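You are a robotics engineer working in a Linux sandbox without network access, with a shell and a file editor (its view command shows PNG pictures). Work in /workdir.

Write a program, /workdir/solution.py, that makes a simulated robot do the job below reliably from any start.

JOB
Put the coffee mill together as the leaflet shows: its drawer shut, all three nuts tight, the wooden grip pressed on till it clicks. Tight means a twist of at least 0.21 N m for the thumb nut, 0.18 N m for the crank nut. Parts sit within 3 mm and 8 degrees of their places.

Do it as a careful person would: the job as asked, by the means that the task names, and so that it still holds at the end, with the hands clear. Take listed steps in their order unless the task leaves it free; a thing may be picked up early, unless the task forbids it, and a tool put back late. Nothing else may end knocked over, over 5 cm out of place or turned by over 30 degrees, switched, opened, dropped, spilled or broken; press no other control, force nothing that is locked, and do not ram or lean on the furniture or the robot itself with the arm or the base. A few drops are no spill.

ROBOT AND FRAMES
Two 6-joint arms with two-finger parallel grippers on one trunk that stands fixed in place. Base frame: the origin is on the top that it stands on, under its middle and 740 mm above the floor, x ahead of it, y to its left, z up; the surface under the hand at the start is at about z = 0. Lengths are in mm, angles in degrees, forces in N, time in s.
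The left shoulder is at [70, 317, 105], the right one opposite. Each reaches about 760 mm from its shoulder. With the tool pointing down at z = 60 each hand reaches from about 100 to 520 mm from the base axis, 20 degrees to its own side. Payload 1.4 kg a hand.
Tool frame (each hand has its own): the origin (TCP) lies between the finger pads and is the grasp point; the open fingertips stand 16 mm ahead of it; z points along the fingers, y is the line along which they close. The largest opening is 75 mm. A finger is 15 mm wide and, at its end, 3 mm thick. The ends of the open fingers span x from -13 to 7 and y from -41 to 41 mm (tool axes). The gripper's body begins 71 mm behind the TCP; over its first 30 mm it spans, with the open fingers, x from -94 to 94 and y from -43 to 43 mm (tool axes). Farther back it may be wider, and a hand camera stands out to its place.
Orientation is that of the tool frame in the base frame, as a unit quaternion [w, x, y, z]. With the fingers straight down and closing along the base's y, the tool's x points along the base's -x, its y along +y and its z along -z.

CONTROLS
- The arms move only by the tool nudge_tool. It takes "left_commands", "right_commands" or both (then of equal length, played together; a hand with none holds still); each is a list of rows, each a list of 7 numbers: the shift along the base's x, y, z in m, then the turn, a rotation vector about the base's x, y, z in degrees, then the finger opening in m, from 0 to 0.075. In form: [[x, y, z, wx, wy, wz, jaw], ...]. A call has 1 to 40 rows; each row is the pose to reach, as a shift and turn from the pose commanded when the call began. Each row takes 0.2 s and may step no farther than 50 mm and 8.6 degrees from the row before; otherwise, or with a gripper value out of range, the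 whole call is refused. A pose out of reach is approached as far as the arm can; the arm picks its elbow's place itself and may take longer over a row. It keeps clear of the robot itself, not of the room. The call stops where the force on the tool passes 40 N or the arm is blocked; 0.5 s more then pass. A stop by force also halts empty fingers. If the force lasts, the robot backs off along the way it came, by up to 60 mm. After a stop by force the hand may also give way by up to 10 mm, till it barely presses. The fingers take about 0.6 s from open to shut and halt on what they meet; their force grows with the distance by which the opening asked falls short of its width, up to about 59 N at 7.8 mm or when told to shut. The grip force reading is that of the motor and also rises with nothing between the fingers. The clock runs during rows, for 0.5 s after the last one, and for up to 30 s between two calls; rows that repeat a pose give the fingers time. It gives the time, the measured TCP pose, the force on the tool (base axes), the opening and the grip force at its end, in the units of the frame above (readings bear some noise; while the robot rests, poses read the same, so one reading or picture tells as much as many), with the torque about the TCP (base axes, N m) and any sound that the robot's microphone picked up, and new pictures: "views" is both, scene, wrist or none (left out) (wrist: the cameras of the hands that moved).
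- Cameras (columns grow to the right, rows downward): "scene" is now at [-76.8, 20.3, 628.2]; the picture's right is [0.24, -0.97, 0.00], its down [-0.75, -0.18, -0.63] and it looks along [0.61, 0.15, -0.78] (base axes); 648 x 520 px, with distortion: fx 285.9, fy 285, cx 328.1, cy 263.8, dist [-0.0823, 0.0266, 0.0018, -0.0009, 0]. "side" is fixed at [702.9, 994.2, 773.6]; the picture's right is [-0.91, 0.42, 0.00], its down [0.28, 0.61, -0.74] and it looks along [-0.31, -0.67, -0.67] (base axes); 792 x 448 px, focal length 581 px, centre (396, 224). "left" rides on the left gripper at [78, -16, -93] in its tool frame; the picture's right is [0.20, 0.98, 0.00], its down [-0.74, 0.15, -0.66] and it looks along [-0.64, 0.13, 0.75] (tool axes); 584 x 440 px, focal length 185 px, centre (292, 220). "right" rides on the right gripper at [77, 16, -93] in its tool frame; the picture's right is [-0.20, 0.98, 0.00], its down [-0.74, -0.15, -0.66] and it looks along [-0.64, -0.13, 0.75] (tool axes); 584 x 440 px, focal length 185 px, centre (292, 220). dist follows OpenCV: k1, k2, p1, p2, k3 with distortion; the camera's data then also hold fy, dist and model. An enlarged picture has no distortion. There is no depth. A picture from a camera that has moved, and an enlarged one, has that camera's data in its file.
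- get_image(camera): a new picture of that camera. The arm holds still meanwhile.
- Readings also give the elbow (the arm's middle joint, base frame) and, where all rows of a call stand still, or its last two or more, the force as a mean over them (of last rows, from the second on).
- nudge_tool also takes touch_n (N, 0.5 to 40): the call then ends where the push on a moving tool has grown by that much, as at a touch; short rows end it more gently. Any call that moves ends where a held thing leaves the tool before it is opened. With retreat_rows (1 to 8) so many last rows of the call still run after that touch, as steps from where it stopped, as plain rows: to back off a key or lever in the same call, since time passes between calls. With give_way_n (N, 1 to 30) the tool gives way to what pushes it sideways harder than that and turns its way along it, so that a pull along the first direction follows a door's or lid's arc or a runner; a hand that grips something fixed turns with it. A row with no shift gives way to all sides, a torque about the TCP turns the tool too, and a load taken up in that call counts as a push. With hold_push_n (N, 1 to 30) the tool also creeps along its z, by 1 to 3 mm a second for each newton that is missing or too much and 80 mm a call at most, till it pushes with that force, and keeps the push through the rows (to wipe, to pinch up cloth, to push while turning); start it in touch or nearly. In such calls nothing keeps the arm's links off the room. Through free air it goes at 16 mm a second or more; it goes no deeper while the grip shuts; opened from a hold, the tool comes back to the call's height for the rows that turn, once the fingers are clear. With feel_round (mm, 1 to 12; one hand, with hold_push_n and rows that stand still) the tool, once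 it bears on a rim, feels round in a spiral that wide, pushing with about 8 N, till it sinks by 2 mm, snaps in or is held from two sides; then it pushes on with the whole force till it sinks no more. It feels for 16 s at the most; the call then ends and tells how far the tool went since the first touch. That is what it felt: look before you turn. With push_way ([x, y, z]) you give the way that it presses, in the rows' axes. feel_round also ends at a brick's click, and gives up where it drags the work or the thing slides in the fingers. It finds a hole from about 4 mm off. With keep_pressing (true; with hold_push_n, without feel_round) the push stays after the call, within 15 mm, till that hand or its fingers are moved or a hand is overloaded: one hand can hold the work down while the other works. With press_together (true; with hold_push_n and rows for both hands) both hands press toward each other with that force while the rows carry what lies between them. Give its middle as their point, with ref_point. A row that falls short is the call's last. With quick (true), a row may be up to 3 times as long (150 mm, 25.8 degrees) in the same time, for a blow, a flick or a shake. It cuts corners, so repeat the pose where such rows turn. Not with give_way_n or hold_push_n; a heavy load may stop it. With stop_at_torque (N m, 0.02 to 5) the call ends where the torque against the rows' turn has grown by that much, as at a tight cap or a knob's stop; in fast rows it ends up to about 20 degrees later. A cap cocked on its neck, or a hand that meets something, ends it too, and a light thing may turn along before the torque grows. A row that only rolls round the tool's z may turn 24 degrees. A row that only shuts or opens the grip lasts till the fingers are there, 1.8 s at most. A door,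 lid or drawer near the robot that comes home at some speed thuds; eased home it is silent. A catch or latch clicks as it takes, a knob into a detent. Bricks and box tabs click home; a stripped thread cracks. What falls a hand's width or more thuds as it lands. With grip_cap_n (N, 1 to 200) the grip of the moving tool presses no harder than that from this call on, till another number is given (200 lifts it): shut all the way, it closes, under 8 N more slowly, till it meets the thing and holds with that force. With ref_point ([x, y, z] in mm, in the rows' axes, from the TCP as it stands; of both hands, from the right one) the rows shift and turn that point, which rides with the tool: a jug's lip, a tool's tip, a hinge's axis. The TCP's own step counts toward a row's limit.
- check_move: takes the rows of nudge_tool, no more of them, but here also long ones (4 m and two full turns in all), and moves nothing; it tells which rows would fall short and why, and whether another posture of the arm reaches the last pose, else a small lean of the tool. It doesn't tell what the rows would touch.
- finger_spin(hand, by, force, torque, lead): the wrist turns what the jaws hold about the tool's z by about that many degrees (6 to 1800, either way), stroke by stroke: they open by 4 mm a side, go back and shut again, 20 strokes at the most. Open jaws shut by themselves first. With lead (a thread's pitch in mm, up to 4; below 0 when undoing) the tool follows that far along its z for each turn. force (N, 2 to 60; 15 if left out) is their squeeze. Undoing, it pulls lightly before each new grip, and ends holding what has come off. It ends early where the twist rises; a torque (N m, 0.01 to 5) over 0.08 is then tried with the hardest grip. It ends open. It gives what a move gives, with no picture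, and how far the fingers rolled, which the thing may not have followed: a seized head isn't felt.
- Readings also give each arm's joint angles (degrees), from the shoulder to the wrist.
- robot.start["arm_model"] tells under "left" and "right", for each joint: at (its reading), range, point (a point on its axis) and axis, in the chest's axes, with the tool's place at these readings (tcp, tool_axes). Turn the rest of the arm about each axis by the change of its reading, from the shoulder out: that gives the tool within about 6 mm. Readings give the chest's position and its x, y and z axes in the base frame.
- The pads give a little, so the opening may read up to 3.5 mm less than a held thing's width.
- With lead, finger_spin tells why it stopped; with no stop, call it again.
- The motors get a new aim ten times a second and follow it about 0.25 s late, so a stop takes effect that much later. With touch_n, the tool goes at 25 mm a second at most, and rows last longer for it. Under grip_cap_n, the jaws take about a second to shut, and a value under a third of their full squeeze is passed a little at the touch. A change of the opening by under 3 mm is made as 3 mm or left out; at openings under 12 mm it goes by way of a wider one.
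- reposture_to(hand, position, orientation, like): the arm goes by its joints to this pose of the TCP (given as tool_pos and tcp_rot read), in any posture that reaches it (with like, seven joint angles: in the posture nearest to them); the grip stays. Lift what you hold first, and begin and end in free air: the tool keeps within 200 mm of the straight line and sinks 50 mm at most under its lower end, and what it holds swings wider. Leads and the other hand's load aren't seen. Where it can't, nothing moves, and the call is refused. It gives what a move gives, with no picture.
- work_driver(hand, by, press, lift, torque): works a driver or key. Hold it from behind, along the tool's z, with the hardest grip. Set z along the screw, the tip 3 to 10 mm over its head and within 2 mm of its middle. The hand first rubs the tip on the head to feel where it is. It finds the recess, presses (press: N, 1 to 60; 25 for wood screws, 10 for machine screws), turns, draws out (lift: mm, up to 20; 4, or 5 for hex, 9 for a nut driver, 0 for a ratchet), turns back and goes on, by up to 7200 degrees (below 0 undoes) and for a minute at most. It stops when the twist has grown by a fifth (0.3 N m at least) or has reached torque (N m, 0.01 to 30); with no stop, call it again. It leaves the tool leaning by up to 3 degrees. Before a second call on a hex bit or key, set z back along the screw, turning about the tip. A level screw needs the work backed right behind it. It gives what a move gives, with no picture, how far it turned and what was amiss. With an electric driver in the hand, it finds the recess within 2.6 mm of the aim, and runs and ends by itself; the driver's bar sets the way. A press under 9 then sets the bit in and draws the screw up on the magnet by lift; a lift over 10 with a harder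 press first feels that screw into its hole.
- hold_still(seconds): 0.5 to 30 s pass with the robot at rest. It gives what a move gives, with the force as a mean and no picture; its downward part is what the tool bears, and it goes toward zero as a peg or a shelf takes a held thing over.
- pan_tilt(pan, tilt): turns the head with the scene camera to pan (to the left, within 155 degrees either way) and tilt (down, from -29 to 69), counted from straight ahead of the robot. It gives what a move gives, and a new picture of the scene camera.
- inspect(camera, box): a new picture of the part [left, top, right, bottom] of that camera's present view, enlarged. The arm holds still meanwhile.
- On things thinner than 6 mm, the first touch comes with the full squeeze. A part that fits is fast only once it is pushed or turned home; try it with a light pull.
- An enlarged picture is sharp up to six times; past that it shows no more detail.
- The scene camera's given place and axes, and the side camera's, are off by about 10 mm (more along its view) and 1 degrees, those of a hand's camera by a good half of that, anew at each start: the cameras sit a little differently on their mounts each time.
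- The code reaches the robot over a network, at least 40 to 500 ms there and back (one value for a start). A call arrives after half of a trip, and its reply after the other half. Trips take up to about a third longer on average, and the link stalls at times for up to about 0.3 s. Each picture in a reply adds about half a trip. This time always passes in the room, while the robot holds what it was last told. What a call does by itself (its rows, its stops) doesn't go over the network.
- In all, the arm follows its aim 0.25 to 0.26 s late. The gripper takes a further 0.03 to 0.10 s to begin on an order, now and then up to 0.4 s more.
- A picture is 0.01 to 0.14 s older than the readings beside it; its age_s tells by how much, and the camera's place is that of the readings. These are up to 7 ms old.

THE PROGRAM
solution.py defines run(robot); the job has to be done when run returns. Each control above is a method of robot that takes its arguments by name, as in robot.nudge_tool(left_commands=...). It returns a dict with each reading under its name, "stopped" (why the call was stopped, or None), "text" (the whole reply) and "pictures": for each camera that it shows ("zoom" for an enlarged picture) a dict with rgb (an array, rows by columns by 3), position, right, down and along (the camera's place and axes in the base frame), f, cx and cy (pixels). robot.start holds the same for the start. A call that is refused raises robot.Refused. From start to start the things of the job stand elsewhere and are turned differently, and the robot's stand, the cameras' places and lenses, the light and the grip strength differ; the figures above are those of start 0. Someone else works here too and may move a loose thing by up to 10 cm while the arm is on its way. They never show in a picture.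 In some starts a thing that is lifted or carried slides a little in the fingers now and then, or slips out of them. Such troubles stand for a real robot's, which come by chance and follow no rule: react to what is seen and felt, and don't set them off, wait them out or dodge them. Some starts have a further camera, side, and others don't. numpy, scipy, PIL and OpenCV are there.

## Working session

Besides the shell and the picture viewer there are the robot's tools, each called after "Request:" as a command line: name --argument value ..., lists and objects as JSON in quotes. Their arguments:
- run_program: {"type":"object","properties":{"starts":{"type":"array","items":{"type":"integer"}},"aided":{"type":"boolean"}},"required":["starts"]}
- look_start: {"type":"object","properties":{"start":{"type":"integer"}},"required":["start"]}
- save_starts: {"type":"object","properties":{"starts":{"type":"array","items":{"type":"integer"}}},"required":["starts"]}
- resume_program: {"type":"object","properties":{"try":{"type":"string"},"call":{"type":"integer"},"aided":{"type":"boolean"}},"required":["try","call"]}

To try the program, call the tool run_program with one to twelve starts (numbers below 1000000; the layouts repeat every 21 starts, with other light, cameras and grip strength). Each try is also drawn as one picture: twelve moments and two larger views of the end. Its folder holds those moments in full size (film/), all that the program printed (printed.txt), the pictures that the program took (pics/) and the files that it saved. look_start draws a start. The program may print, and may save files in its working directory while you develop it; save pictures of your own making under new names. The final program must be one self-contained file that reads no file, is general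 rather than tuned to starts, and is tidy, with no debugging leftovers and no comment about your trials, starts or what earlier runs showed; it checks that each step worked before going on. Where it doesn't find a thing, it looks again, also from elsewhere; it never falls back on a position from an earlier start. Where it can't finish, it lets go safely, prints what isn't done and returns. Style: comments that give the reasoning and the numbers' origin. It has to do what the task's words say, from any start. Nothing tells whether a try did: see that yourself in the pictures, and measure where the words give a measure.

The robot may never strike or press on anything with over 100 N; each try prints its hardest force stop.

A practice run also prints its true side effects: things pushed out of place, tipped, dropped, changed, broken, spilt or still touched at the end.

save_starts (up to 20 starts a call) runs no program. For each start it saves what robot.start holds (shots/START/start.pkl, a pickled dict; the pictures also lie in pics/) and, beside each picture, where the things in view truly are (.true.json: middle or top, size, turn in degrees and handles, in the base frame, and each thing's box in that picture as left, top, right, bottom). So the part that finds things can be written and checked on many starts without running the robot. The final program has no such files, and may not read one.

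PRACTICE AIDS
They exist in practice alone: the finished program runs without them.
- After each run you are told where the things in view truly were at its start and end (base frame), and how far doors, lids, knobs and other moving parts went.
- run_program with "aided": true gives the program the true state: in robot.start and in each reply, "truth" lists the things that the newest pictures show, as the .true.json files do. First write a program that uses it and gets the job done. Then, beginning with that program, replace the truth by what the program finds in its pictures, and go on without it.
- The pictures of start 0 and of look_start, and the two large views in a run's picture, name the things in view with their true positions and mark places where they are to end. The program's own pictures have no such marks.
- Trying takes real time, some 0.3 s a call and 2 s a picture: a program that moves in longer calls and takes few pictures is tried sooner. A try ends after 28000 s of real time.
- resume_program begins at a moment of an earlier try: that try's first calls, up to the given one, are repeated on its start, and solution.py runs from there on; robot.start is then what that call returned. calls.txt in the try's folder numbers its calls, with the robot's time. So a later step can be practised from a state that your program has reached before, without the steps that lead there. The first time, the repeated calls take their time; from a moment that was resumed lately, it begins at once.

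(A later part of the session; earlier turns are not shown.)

```bash
cd /workdir && grep -H "TROUBLE.*slipped\|TROUBLE.*fallen\|TROUBLE.*left the\|TROUBLE.*lost" runs/0[2-4]*/log.txt | cut -c1-170; grep -l "left the tool" runs/*/replies.txt | wc -l; ls runs | wc -l; grep -H "left the tool" runs/*/replies.txt | cut -c1-260
```

```text
runs/032_start28/log.txt:  TROUBLE #145 257s stopped in row 3 (left hand): the held thing left the tool; the commanded pose is now the measured one ['place_case', 'w', 's
runs/032_start28/log.txt:  TROUBLE #159 280s stopped in row 3 (left hand): the held thing left the tool; the commanded pose is now the measured one ['place_case', 'w', 's
runs/032_start28/log.txt:  TROUBLE #172 301s stopped in row 3 (left hand): the held thing left the tool; the commanded pose is now the measured one ['place_case', 'w', 's
runs/032_start28/log.txt:  TROUBLE #214 382s stopped in row 3 (left hand): the held thing left the tool; the commanded pose is now the measured one ['place_case', 'w', 's
runs/032_start28/log.txt:  TROUBLE #468 901s stopped in row 15 (left hand): the held thing left the tool; the commanded pose is now the measured one ['fasten_thumb_nut', 
runs/032_start28/log.txt:  TROUBLE #477 917s stopped in row 11 (left hand): the held thing left the tool; the commanded pose is now the measured one ['fasten_thumb_nut', 
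runs/032_start28/log.txt:  TROUBLE #487 935s stopped in row 11 (left hand): the held thing left the tool; the commanded pose is now the measured one ['fasten_thumb_nut', 
runs/032_start28/log.txt:  TROUBLE #496 952s stopped in row 11 (left hand): the held thing left the tool; the commanded pose is now the measured one ['fasten_thumb_nut', 
runs/032_start28/log.txt:  TROUBLE #505 968s stopped in row 11 (left hand): the held thing left the tool; the commanded pose is now the measured one ['fasten_thumb_nut', 
runs/032_start28/log.txt:  TROUBLE #514 985s stopped in row 11 (left hand): the held thing left the tool; the commanded pose is now the measured one ['fasten_thumb_nut', 
runs/038_start68/log.txt:  TROUBLE #495 923s stopped in row 6 (right hand): the held thing left the tool; the commanded pose is now the measured one ['fit', 'put_on', 'fe
runs/038_start68/log.txt:  TROUBLE #674 1294s stopped in row 6 (right hand): the held thing left the tool; the commanded pose is now the measured one ['fasten_crank_nut',
runs/038_start70/log.txt:  TROUBLE #636 1072s the fingers lost the crank nut ['fasten_crank_nut', 'fasten', 'w', 'screw']
runs/038_start76/log.txt:  TROUBLE #483 836s stopped in row 6 (left hand): the held thing left the tool; the commanded pose is now the measured one ['fit', 'put_on', 'fet
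runs/038_start76/log.txt:  TROUBLE #583 990s stopped in row 6 (left hand): the held thing left the tool; the commanded pose is now the measured one ['fasten_crank_nut', '
runs/038_start76/log.txt:  TROUBLE #600 1008s stopped in row 6 (left hand): the held thing left the tool; the commanded pose is now the measured one ['fasten_crank_nut', 
runs/039_start86/log.txt:  TROUBLE #203 326s stopped in row 3 (right hand): the held thing left the tool; the commanded pose is now the measured one ['place_case', 'w', '
runs/042_start108/log.txt:  TROUBLE #423 643s stopped in row 20 (left hand): the held thing left the tool; the commanded pose is now the measured one ['fasten_thumb_nut',
runs/042_start108/log.txt:  TROUBLE #495 742s the fingers lost the thumb nut ['fasten_thumb_nut', 'fasten', 'w', 'screw']
runs/042_start108/log.txt:  TROUBLE #506 760s the fingers lost the thumb nut ['fasten_thumb_nut', 'fasten', 'w', 'screw']
runs/042_start108/log.txt:  TROUBLE #517 777s the fingers lost the thumb nut ['fasten_thumb_nut', 'fasten', 'w', 'screw']
runs/042_start108/log.txt:  TROUBLE #528 795s the fingers lost the thumb nut ['fasten_thumb_nut', 'fasten', 'w', 'screw']
runs/042_start108/log.txt:  TROUBLE #539 813s the fingers lost the thumb nut ['fasten_thumb_nut', 'fasten', 'w', 'screw']
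runs/042_start108/log.txt:  TROUBLE #549 830s the fingers lost the thumb nut ['fasten_thumb_nut', 'fasten', 'w', 'screw']
runs/042_start108/log.txt:  TROUBLE #559 847s the fingers lost the thumb nut ['fasten_thumb_nut', 'fasten', 'w', 'screw']
runs/042_start108/log.txt:  TROUBLE #570 866s the fingers lost the thumb nut ['fasten_thumb_nut', 'fasten', 'w', 'screw']
runs/042_start108/log.txt:  TROUBLE #582 886s the fingers lost the thumb nut ['fasten_thumb_nut', 'fasten', 'w', 'screw']
runs/042_start111/log.txt:  TROUBLE #90 118s stopped in row 6 (left hand): the held thing left the tool; the commanded pose is now the measured one ['insert_drawer', 'fet
runs/042_start111/log.txt:  TROUBLE #352 476s stopped in row 9 (right hand): the held thing left the tool; the commanded pose is now the measured one ['fit', 'put_on', 't
runs/042_start113/log.txt:  TROUBLE #157 236s stopped in row 6 (left hand): the held thing left the tool; the commanded pose is now the measured one ['fit', 'put_on', 'fe
runs/042_start113/log.txt:  TROUBLE #242 348s stopped in row 12 (left hand): the held thing left the tool; the commanded pose is now the measured one ['fit', 'put_on', 't
runs/042_start116/log.txt:  TROUBLE #72 120s stopped in row 27 (left hand): the held thing left the tool; the commanded pose is now the measured one ['insert_drawer', 'tr
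runs/042_start116/log.txt:  TROUBLE #632 1211s stopped in row 24 (right hand): the held thing left the tool; the commanded pose is now the measured one ['fit_crank', 'fit
runs/042_start120/log.txt:  TROUBLE #80 143s stopped in row 7 (right hand): the held thing left the tool; the commanded pose is now the measured one ['insert_drawer', 'tr
runs/042_start120/log.txt:  TROUBLE #352 620s stopped in row 8 (right hand): the held thing left the tool; the commanded pose is now the measured one ['fit', 'put_on', 't
runs/042_start120/log.txt:  TROUBLE #367 644s stopped in row 6 (right hand): the held thing left the tool; the commanded pose is now the measured one ['fit', 'put_on', 't
11
137
runs/032_start28/replies.txt:#142 252.2 [289] nudge_tool [3] ["left joints allow a turn about the tool's z of: [110.0, -140.0]", 'stopped in row 3 (left hand): the held thing left the tool; the commanded pose is now the measured one'] ('left', [363.1, 133.8, 9
runs/032_start28/replies.txt:#156 274.7 [311] nudge_tool [3] ["left joints allow a turn about the tool's z of: [110.0, -130.0]", 'stopped in row 3 (left hand): the held thing left the tool; the commanded pose is now the measured one'] ('left', [364.4, 134.2, 9
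runs/032_start28/replies.txt:#169 296.1 [332] nudge_tool [3] ["left joints allow a turn about the tool's z of: [100.0, -140.0]", 'stopped in row 3 (left hand): the held thing left the tool; the commanded pose is now the measured one'] ('left', [363.0, 136.4, 9
runs/032_start28/replies.txt:#211 377.1 [401] nudge_tool [3] ["left joints allow a turn about the tool's z of: [100.0, -140.0]", 'stopped in row 3 (left hand): the held thing left the tool; the commanded pose is now the measured one'] ('left', [361.5, 144.4, 9
runs/032_start28/replies.txt:#465 895.4 [960] nudge_tool [15, True] ["left joints allow a turn about the tool's z of: [10.0, -230.0]", 'stopped in row 15 (left hand): the held thing left the tool; the commanded pose is now the measured one'] ('left', [402.2, 2
runs/032_start28/replies.txt:#474 911.6 [976] nudge_tool [11, True] ["left joints allow a turn about the tool's z of: [10.0, -220.0]", 'stopped in row 11 (left hand): the held thing left the tool; the commanded pose is now the measured one'] ('left', [402.1, 2
runs/032_start28/replies.txt:#484 929.4 [990] nudge_tool [11, True] ["left joints allow a turn about the tool's z of: [10.0, -220.0]", 'stopped in row 11 (left hand): the held thing left the tool; the commanded pose is now the measured one'] ('left', [401.9, 2
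runs/032_start28/replies.txt:#493 946.4 [1007] nudge_tool [11, True] ["left joints allow a turn about the tool's z of: [10.0, -220.0]", 'stopped in row 11 (left hand): the held thing left the tool; the commanded pose is now the measured one'] ('left', [402.2, 
runs/032_start28/replies.txt:#502 962.6 [1022] nudge_tool [11, True] ["left joints allow a turn about the tool's z of: [20.0, -220.0]", 'stopped in row 11 (left hand): the held thing left the tool; the commanded pose is now the measured one'] ('left', [401.9, 
runs/032_start28/replies.txt:#511 979.0 [1037] nudge_tool [11, True] ["left joints allow a turn about the tool's z of: [20.0, -220.0]", 'stopped in row 11 (left hand): the held thing left the tool; the commanded pose is now the measured one'] ('left', [401.8, 
runs/038_start68/replies.txt:#495 923.0 [1363] nudge_tool [6] ["right joints allow a turn about the tool's z of: [110.0, -130.0]", 'stopped in row 6 (right hand): the held thing left the tool; the commanded pose is now the measured one'] ('right', [345.6, 39.3
runs/038_start68/replies.txt:#669 1286.2 [2444] nudge_tool [9, 0.33] ["right joints allow a turn about the tool's z of: [140.0, -100.0]", 'stopped in row 6 (right hand): the held thing left the tool; the commanded pose is now the measured one'] ('right', [440.
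runs/038_start76/replies.txt:#483 835.5 [1415] nudge_tool [6] ["left joints allow a turn about the tool's z of: [130.0, -110.0]", 'stopped in row 6 (left hand): the held thing left the tool; the commanded pose is now the measured one'] ('left', [331.1, -38.1, 
runs/038_start76/replies.txt:#583 989.5 [1621] nudge_tool [6] ["left joints allow a turn about the tool's z of: [130.0, -120.0]", 'stopped in row 6 (left hand): the held thing left the tool; the commanded pose is now the measured one'] ('left', [299.4, 137.1, 
runs/038_start76/replies.txt:#600 1007.6 [1643] nudge_tool [6] ["left joints allow a turn about the tool's z of: [150.0, -100.0]", 'stopped in row 6 (left hand): the held thing left the tool; the commanded pose is now the measured one'] ('left', [292.1, 137.7,
runs/039_start86/replies.txt:#200 321.6 [313] nudge_tool [3] ["right joints allow a turn about the tool's z of: [100.0, -140.0]", 'stopped in row 3 (right hand): the held thing left the tool; the commanded pose is now the measured one'] ('right', [400.7, 35.8,
runs/042_start108/replies.txt:#423 643.2 [1002] nudge_tool [26] ["left joints allow a turn about the tool's z of: [120.0, -120.0]", 'heard: thud, thud', 'stopped in row 20 (left hand): the held thing left the tool; the commanded pose is now the measured one'] 
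runs/042_start111/replies.txt:#90 118.3 [180] nudge_tool [6] ["left joints allow a turn about the tool's z of: [50.0, -190.0]", 'stopped in row 6 (left hand): the held thing left the tool; the commanded pose is now the measured one'] ('left', [455.5, 297.0, 81
runs/042_start111/replies.txt:#352 475.9 [668] nudge_tool [21] ["right joints allow a turn about the tool's z of: [150.0, -90.0]", 'stopped in row 9 (right hand): the held thing left the tool; the commanded pose is now the measured one'] ('right', [317.5, 69.9
runs/042_start113/replies.txt:#157 236.4 [320] nudge_tool [6] ["left joints allow a turn about the tool's z of: [130.0, -110.0]", 'stopped in row 6 (left hand): the held thing left the tool; the commanded pose is now the measured one'] ('left', [483.2, 362.6, 
runs/042_start113/replies.txt:#242 347.6 [492] nudge_tool [18] ["left joints allow a turn about the tool's z of: [170.0, -80.0]", 'stopped in row 12 (left hand): the held thing left the tool; the commanded pose is now the measured one'] ('left', [197.1, 62.4, 
runs/042_start116/replies.txt:#72 120.3 [166] nudge_tool [35] ["left joints allow a turn about the tool's z of: [50.0, -190.0]", 'heard: thud', 'stopped in row 27 (left hand): the held thing left the tool; the commanded pose is now the measured one'] ('left', 
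runs/042_start116/replies.txt:#632 1210.9 [2147] nudge_tool [24] ["right joints allow a turn about the tool's z of: [20.0, -220.0]", 'stopped in row 24 (right hand): the held thing left the tool; the commanded pose is now the measured one'] ('right', [299.5, -
runs/042_start120/replies.txt:#80 143.3 [190] nudge_tool [28] ["right joints allow a turn about the tool's z of: [170.0, -70.0]", 'stopped in row 7 (right hand): the held thing left the tool; the commanded pose is now the measured one'] ('right', [364.5, 86.9,
runs/042_start120/replies.txt:#352 619.6 [843] nudge_tool [36] ["right joints allow a turn about the tool's z of: [40.0, -60.0]", 'heard: thud', 'stopped in row 8 (right hand): the held thing left the tool; the commanded pose is now the measured one'] ('right'
runs/042_start120/replies.txt:#367 643.8 [872] nudge_tool [31] ["right joints allow a turn about the tool's z of: [110.0, -120.0]", 'stopped in row 6 (right hand): the held thing left the tool; the commanded pose is now the measured one'] ('right', [650.7, -43
runs/044_start135/replies.txt:#87 120.4 [130] nudge_tool [6] ["right joints allow a turn about the tool's z of: [120.0, -120.0]", 'stopped in row 6 (right hand): the held thing left the tool; the commanded pose is now the measured one'] ('right', [174.7, 118.9
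runs/044_start135/replies.txt:#130 204.6 [204] nudge_tool [13] ["left joints allow a turn about the tool's z of: [90.0, -150.0]", 'stopped in row 6 (left hand): the held thing left the tool; the commanded pose is now the measured one'] ('left', [481.5, 282.5, 
runs/044_start138/replies.txt:#236 433.0 [384] nudge_tool [17] ["left joints allow a turn about the tool's z of: [110.0, -140.0]", 'stopped in row 7 (left hand): the held thing left the tool; the commanded pose is now the measured one'] ('left', [186.4, 524.6,
```

```bash
cd /workdir && cat tmp/sim.py simall; cat src/g_rig.py | sed -n '1,184p'
```

```text
"""Kinematic dry run of the whole job with perfect sight."""
from tmp.fake import *
import traceback
LEAF=pickle.load(open('/workdir/tmp/leaf.pkl','rb'))
def true_pose(t):
    k,off=NAMES[t['name']]
    if k is GRIP: return flat(*t['centre'][:2],t['yaw'])@pose(-apply(GRIP.stances[0],GRIP.middle)*(1,1,0))@GRIP.stances[0]
    return flat(*t['centre'][:2],t['yaw'],t['foot_top_z'][0])@pose((*off,0))
OUT=[]
def say(*a): OUT.append(' '.join(map(str,a))); V and print(*a,flush=True)
class Fake(Mill):
    def __init__(s,k,jig=0):
        T,table,start,mounts=LEAF[k]; s.robot=None; s.arms={x:Arm(x,s) for x in SIDES}; s.take(start); s.bearings=Bearings(mounts); s.things=[]; s.table=table; s.clock=0; s.width={}; s.refuted=[]; s.shunned=[]; s.under_way=None
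        rng=np.random.default_rng(jig); G=flat(*rng.normal(0,6,2),rng.normal(0,1)) if jig else np.eye(4)
        for t in L[str(k)]:
            th=Thing(NAMES[t['name']][0],G@true_pose(t),s); s.things.append(th)
            if th.kind is CASE: s.bearings.forget_case(th.lying,1,1)
            if th.kind is SPINDLE: s.things.append(Thing(BLOCK,flat(*th.lying[:2,3],yaw_of(th.lying)),s))
        s.things.append(Thing(LEAFLET,T,s))
    def survey(s):
        for arm in s.arms.values():
            arm.line(shifted(arm.T,20*Z)); arm.follow([arm.true_q,solve_arm(arm.side,parked(arm.side,arm.q[0]))],rest=1)
        s.park()
    def check_things(s): s.clock+=1.5
    def find_case(s,name): s.clock+=1; return True
    def sight_loose(s,t,name): s.clock+=1; return (None,Fit(t.T))
    def lay(s,*a): pass
    def sight_tilt(s,*a): pass
    def sight_seated(s,t,*a): s.clock+=1; return Fit(t.T)
    def sight_held(s,arm,*a,**k): s.clock+=1; return Fit(arm.held.T)
    def close_on(s,arm,grasp,*a,**k): s.width[arm.side]=grasp.width; return Mill.close_on(s,arm,grasp,*a,**k)
    def sight_spindle(s,n): return None
    def reach_crank(s,way): s.width[way.side]=way.grasp.width; say('      crank hold',D(way),'crank %.0f'%s.crank, 'CRANKED'*(abs(s.crank)>20)); return Mill.reach_crank(s,way)
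    def rake(s,t,way): s.width[way.side]=0; say('      RAKE',t.kind.name,D(way),t.middle[:2],way.extra); Mill.rake(s,t,way)
    def stroked(s,nut,*a): s.turns=nut.turned/360
    def screw(s,nut,way,helper=None): say('      screw',D(way)); s.turns=0; s.span=way.extra; Mill.screw(s,nut,way,helper)
    def take_thing(s,t,way): say('      take',t.kind.name,D(way),t.middle[:2]); Mill.take_thing(s,t,way)
    def put_down(s,way): say('      PUT DOWN',s.arms[way.side].held.kind.name,way.goal[:2,3]); Mill.put_down(s,way)
    def slide_case(s,way): say('      SLIDE',D(way),s.bearings.case()[:2,3],round(yaw_of(s.bearings.case())),'->',way.goal[:2,3],round(yaw_of(way.goal))); Mill.slide_case(s,way)
    def swing_crank(s,g,b): say('      SWING %.0f'%s.crank,g); Mill.swing_crank(s,g,b)
    def troubled(s,t): say('   TROUBLE',t,[f.name for f in traceback.extract_tb(t.__traceback__)][1:])
def D(x): return '(%s lean %.0f sc %.0f %s)'%(x.side,math.degrees(math.acos(np.clip(-x.grasp.tool[2,2],-1,1))),x.score,x.extra if np.isscalar(x.extra) else '')
def play(self,aims,jaws=None,pressing=False,**o):
    b=self.rig; jaws=np.broadcast_to(self.jaw if jaws is None else jaws,len(aims)); b.clock+=0.2*len(aims)+0.8; prev=self.aim; f=3 if o.get('quick') else 1
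    who=[x.name for x in traceback.extract_stack()][-5:-1]
    for A in aims:
        d,a=apart(prev,A); prev=A
        if d>50*f or a>8.6*f: say('   STEP TOO LONG',round(d),round(a,1),who)
        if slack(self.side,A)<-4 : say('   REACH',round(slack(self.side,A)),who); break
    self.aim=self.read=aims[-1]; self.q=solve_arm(self.side,self.aim); self.jaw=float(jaws[-1])
    if self.jaw>self.gap or self.jaw>b.width.get(self.side,0): self.gap=self.jaw
    else: self.gap=max(b.width.get(self.side,0)-1,0)
    self.buckled=False
    other=self.other; g=least_gap(b.arm_balls(self.side,self.true_q,self.gap),b.arm_balls(other.side,other.true_q,other.gap))
    if g<0: say('   ARMS TOUCH',round(g),who)
    return dict(text='click',stopped='torque' if 'stop_at_torque' in o and b.turns>6 else None)
Arm.play=play
def may_reach(self,T,jaw):
    room=self.rig.room(self); c=room.crowding(room.balls(solve_arm(self.side,T),jaw)); return 55-c>float(os.environ.get('GAP',15))
Arm.may_reach=may_reach
g['print']=lambda *a:None
def go(k,jig=0):
    OUT.clear(); b=Fake(k,jig); t0=time.process_time(); ok=True
    for step in b.steps():
        say('  ',step[0],'%.0fs cpu %.0f'%(b.clock,time.process_time()-t0))
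        try: b.insist(*step[1:])
        except Trouble as e: say('FAILED',step[0],e); ok=False; break
        except Exception: say('CRASH',traceback.format_exc()); ok=False; break
    if ok: b.stand_clear()
    txt='\n'.join(OUT); open(f'/workdir/tmp/sim{k}.txt','w').write(txt+'\n')
    print(k,'OK' if ok else OUT[-1][-600:],'sim %.0f cpu %.0f'%(b.clock,time.process_time()-t0),{w:txt.count(w) for w in ('PUT DOWN','RAKE','SLIDE','SWING','CRANKED','would meet','TROUBLE','TOO LONG','REACH','TOUCH') if w in txt},flush=True)
    return b
V=False
if __name__=='__main__':
    V=len(sys.argv)==2
    for k in sys.argv[1:]: go(*map(int,k.split(':')))
#!/bin/bash
cd /workdir; A=(); B=(); i=0; for k in "$@"; do if ((i%2)); then B+=($k); else A+=($k); fi; i=$((i+1)); done
./py tmp/sim.py "${A[@]}" "" > tmp/o1.txt 2>/dev/null & ./py tmp/sim.py "${B[@]}" "" > tmp/o2.txt 2>/dev/null; wait; cat tmp/o1.txt tmp/o2.txt | sort -n | cut -c1-200


# --------------------------------------------------------------------------------------
# The robot. Callers give and get true poses; the calibration turns them into readings.
# --------------------------------------------------------------------------------------

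class Trouble(Exception):
    """A step didn't work as planned."""


class Barred(Trouble):
    """The controller wouldn't go where a plan leads; nothing has been tried yet."""


class Arm:
    def __init__(self, side, rig):
        self.side, self.rig = side, rig
        self.q = self.read = self.aim = None                   # read joints and pose, commanded pose
        self.gap = self.buckled = None                         # read opening; whether the elbow is bent the wrong way
        self.jaw = 75.0                                        # commanded opening
        self.held = self.hold = self.grasp = None              # the thing, its pose in the tool frame, how it was taken

    def take(self, reply):
        w, *xyz = reply[self.side + "_tcp_rot"]
        R = Rotation.from_quat([*xyz, w]).as_matrix()
        joints = joints_from_reading(self.side, reply[self.side + "_joint angles"])
        by_joints, self.buckled = forward(self.side, joints), joints[2] < FOREARM_BEND - 3
        # Both readings of the orientation are rounded, so their mean is better than either.
        self.read = pose(reply[self.side + "_tool_pos"], between(pose(R=R), by_joints, 0.5)[:3, :3])
        q = solve_arm(self.side, self.read)
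        self.q, self.gap = joints if q is None else q, reply[self.side + "_finger_gap"]
        if self.aim is None:
            self.aim = self.read

    @property
    def T(self):
        return self.rig.bearings.tool(self.side, self.q)

    @property
    def other(self):
        return self.rig.arms[SIDES[self.side == "left"]]

    @property
    def true_q(self):
        return self.q + self.rig.bearings.bend(self.side, self.q)

    @property
    def aimed(self):
        """The true pose that the present command stands for."""
        q = solve_arm(self.side, self.aim)
        return self.rig.bearings.tool(self.side, self.q if q is None else q)

    def command_for(self, T):
        q = solve_arm(self.side, T)
        q = None if q is None else self.rig.bearings.reading_for(self.side, q)
        if q is None or q[2] < FOREARM_BEND + 7:
            raise Trouble("a pose is out of reach")
        return forward(self.side, q)

    def rows(self, aims, jaws):
        return {self.side + "_commands": [[float(v) for v in (*(A[:3, 3] - self.aim[:3, 3]) / 1000, *rotvec(A @ inv(self.aim)), np.clip(jaw, 0, 75) / 1000)]
                                          for A, jaw in zip(aims, jaws)]}

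    def may_reach(self, T, jaw):
        return "no clear posture" not in self.rig.robot.check_move(**self.rows([self.command_for(T)], [jaw]))["text"]

    def play(self, aims, jaws=None, pressing=False, **options):
        """Send commanded poses as rows, with an opening for each. Only a stop on torque is no trouble."""
        jaws = np.broadcast_to(self.jaw if jaws is None else jaws, len(aims))
        for first in range(0, len(aims), 40):
            part = slice(first, first + 40)
            try:
                reply = self.rig.take(self.rig.robot.nudge_tool(**self.rows(aims[part], jaws[part]), **options))
            except self.rig.robot.Refused as refusal:
                raise Trouble(f"a move was refused: {refusal}") from refusal
            self.aim, self.jaw = aims[part][-1], float(jaws[part][-1])
            distance, angle = apart(self.aim, self.read)
            if reply["stopped"] or distance > 70 or "out of reach" in reply["text"] and (angle > 20 or not pressing and distance > 15):
                self.aim = self.read
                if "stop_at_torque" in options and re.search("torque|twist", reply["stopped"] or ""):
                    break
                raise Trouble(reply["stopped"] or ("the arm would meet the robot" if "would meet" in reply["text"] else "the arm couldn't follow"))
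        return reply

    def glide(self, aims, pace=1.0, jaw=None, rest=0):
        """Run through commanded poses, easing in and out. At pace 1 a row is 40 mm or 7.5 degrees."""
        aims = [self.aim] + list(aims)
        marks = np.cumsum([0] + [max(d / 40, a / 7.5, 1e-6) for d, a in map(apart, aims, aims[1:])]) / pace
        rows = []
        for start, end in itertools.pairwise(np.linspace(0, marks[-1], math.ceil(marks[-1] / 33) + 1)):
            count = math.ceil(end - start + min(2.0, 1.5 * (end - start)))
            speeds = np.minimum(1, np.minimum(np.arange(count) + 1, count - np.arange(count)) / 3)
            for mark in start + (end - start) * np.cumsum(speeds) / speeds.sum():
                k = min(max(np.searchsorted(marks, mark), 1), len(aims) - 1)
                rows.append(between(aims[k - 1], aims[k], (mark - marks[k - 1]) / (marks[k] - marks[k - 1])))
        if self.q[2] < FOREARM_BEND + 18:
            # From a straight arm the controller may bend the elbow either way, which shows after some 10 mm.
            count = next((k for k, q in enumerate(solve_arm(self.side, T) for T in rows) if q is not None and q[2] > FOREARM_BEND + 22), 0)
            if count:
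                self.play(rows[:count], jaw)
                rows = rows[count:]
        self.unbuckle()
        return self.play(rows + rows[-1:] * rest, jaw)

    def unbuckle(self):
        if self.buckled:
            *xyz, w = Rotation.from_matrix(self.read[:3, :3]).as_quat()
            self.rig.take(self.rig.robot.reposture_to(hand=self.side, position=self.read[:3, 3].tolist(), orientation=[float(v) for v in (w, *xyz)],
                                                      like=reading_from_joints(self.side, self.q)))
            self.aim = self.read

    def line(self, *poses, speed=100, jaw=None, rest=0):
        """Straight lines through true poses, at up to `speed` mm/s."""
        return self.glide([self.command_for(T) for T in poses], speed / 200, jaw, rest)

    def follow(self, path, pace=1.0, jaw=None, rest=0):
        """Along a path of true joint angles."""
        dense = [a + (b - a) * share for a, b in itertools.pairwise(path)
                 for share in np.linspace(0, 1, math.ceil(np.abs(b - a).max() / 4) + 2)[1:]]
        return self.glide([forward(self.side, self.rig.bearings.reading_for(self.side, q)) for q in dense], pace, jaw, rest)

    def trim(self, share=1.0):
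        """Rows are relative, so a load's droop is made good by counting from where the hand is."""
        self.aim = between(self.aim, self.read, share)

    def grip(self, jaw, **options):
        return self.play([self.aim] * 2, jaw, **options)


class Rig:
    def __init__(self, robot):
        self.robot = robot
        self.arms = {side: Arm(side, self) for side in SIDES}
        self.take(robot.start)
        self.lenses = dict(robot.start["pictures"])
        self.bearings = Bearings({side: inv(self.arms[side].read) @ camera_pose(self.lenses[side]) for side in SIDES})

    def take(self, reply):
        for arm in self.arms.values():
            if arm.side + "_tool_pos" in reply:
                arm.take(reply)
        return reply

    def turn_head(self, pan, tilt):
        reply = self.take(self.robot.pan_tilt(pan=float(pan), tilt=float(np.clip(tilt, -29, 69))))
        self.lenses["scene"] = reply["pictures"]["scene"]

    def given(self, name):
        return camera_pose(self.lenses["scene"]) if name == "scene" else self.arms[name].q.copy()

    def box_around(self, name, points):
        """The box of that camera's picture that holds these points, of the picture's own shape."""
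        lens = self.lenses[name]
        size = vec(*lens["rgb"].shape[1::-1])
        if points is None:
            return [0, 0, *size]
        local = apply(inv(self.bearings.camera(name, self.given(name))), points)
        rays = np.clip(local[:, :2] / np.maximum(local[:, 2:], 10), -1.7, 1.7)
        k1, k2 = lens.get("dist", (0, 0))[:2]
        squares = (rays ** 2).sum(1, keepdims=True)
        at = rays * (1 + k1 * squares + k2 * squares ** 2) * lens["f"] + (lens["cx"], lens["cy"])
        low, high = np.clip(at.min(0), 0, size), np.clip(at.max(0), 0, size)
        half = size / 2 * np.clip(((high - low) / size).max(), 1 / 6, 1)      # sharp up to six times
        middle = np.clip((low + high) / 2, half, size - half)
        return [*(middle - half), *(middle + half)]

    def look(self, name, points=None, around=0.0):
        """A picture, enlarged to show these points with `around` mm to spare."""
        if points is not None:
            points = np.atleast_2d(points)
            points = (points[::len(points) // 200 + 1, None] + around * np.vstack([np.eye(3), -np.eye(3)])).reshape(-1, 3)
        box = [float(v) for v in self.box_around(name, points)]
        picture = self.robot.inspect(camera=name, box=box)["pictures"]["zoom"]
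        given = camera_pose(picture) if name == "scene" else self.given(name)
        view = View(picture, self.bearings.camera(name, given))
        view.name, view.given = name, given
        if name != "scene":
            view.hiders = [finger_mesh(self.arms[name].gap).at(inv(self.bearings.mount(name)))]
        return view

    def renew(self, view):
        """Bring a view's camera pose up to date with the calibration."""
        view.camera = self.bearings.camera(view.name, view.given)
        return view
```

```bash
cd /workdir && cat tmp/crop.py | head -30; ./py tmp/crop.py 6 260 044_start126:44,45,79,80,84,85 044_start138:87,88,49,50 044_start133:45,46,40,41 044_start134:54,55 044_start139:42,43,70,71 043_start145:43,44 043_start126:41,42
```

```text
"""crop.py cols size run:id:name ... : crops about a thing's true place"""
from tmp.fake import *
from dev import grid,loadview
cols,S=int(sys.argv[1]),int(sys.argv[2]); ims=[]
for a in sys.argv[3:]:
    run,i=a.split(':'); run=glob.glob(f'runs/{run}' if '_' in run else f'runs/044_start{run}')[0]
    for k in i.split(','):
        v=loadview(g,f'{run}/v{int(k):03d}.pkl'); h,w=v.rgb.shape[:2]; r=int(min(h,w)*0.36)
        im=cv2.resize(v.rgb[h//2-r:h//2+r,w//2-r:w//2+r],(S,S),interpolation=cv2.INTER_AREA).copy()
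        cv2.putText(im,f'{run[-3:]}:{k}',(4,14),0,0.45,(255,255,0),1); ims.append(im)
grid(ims,cols)
```

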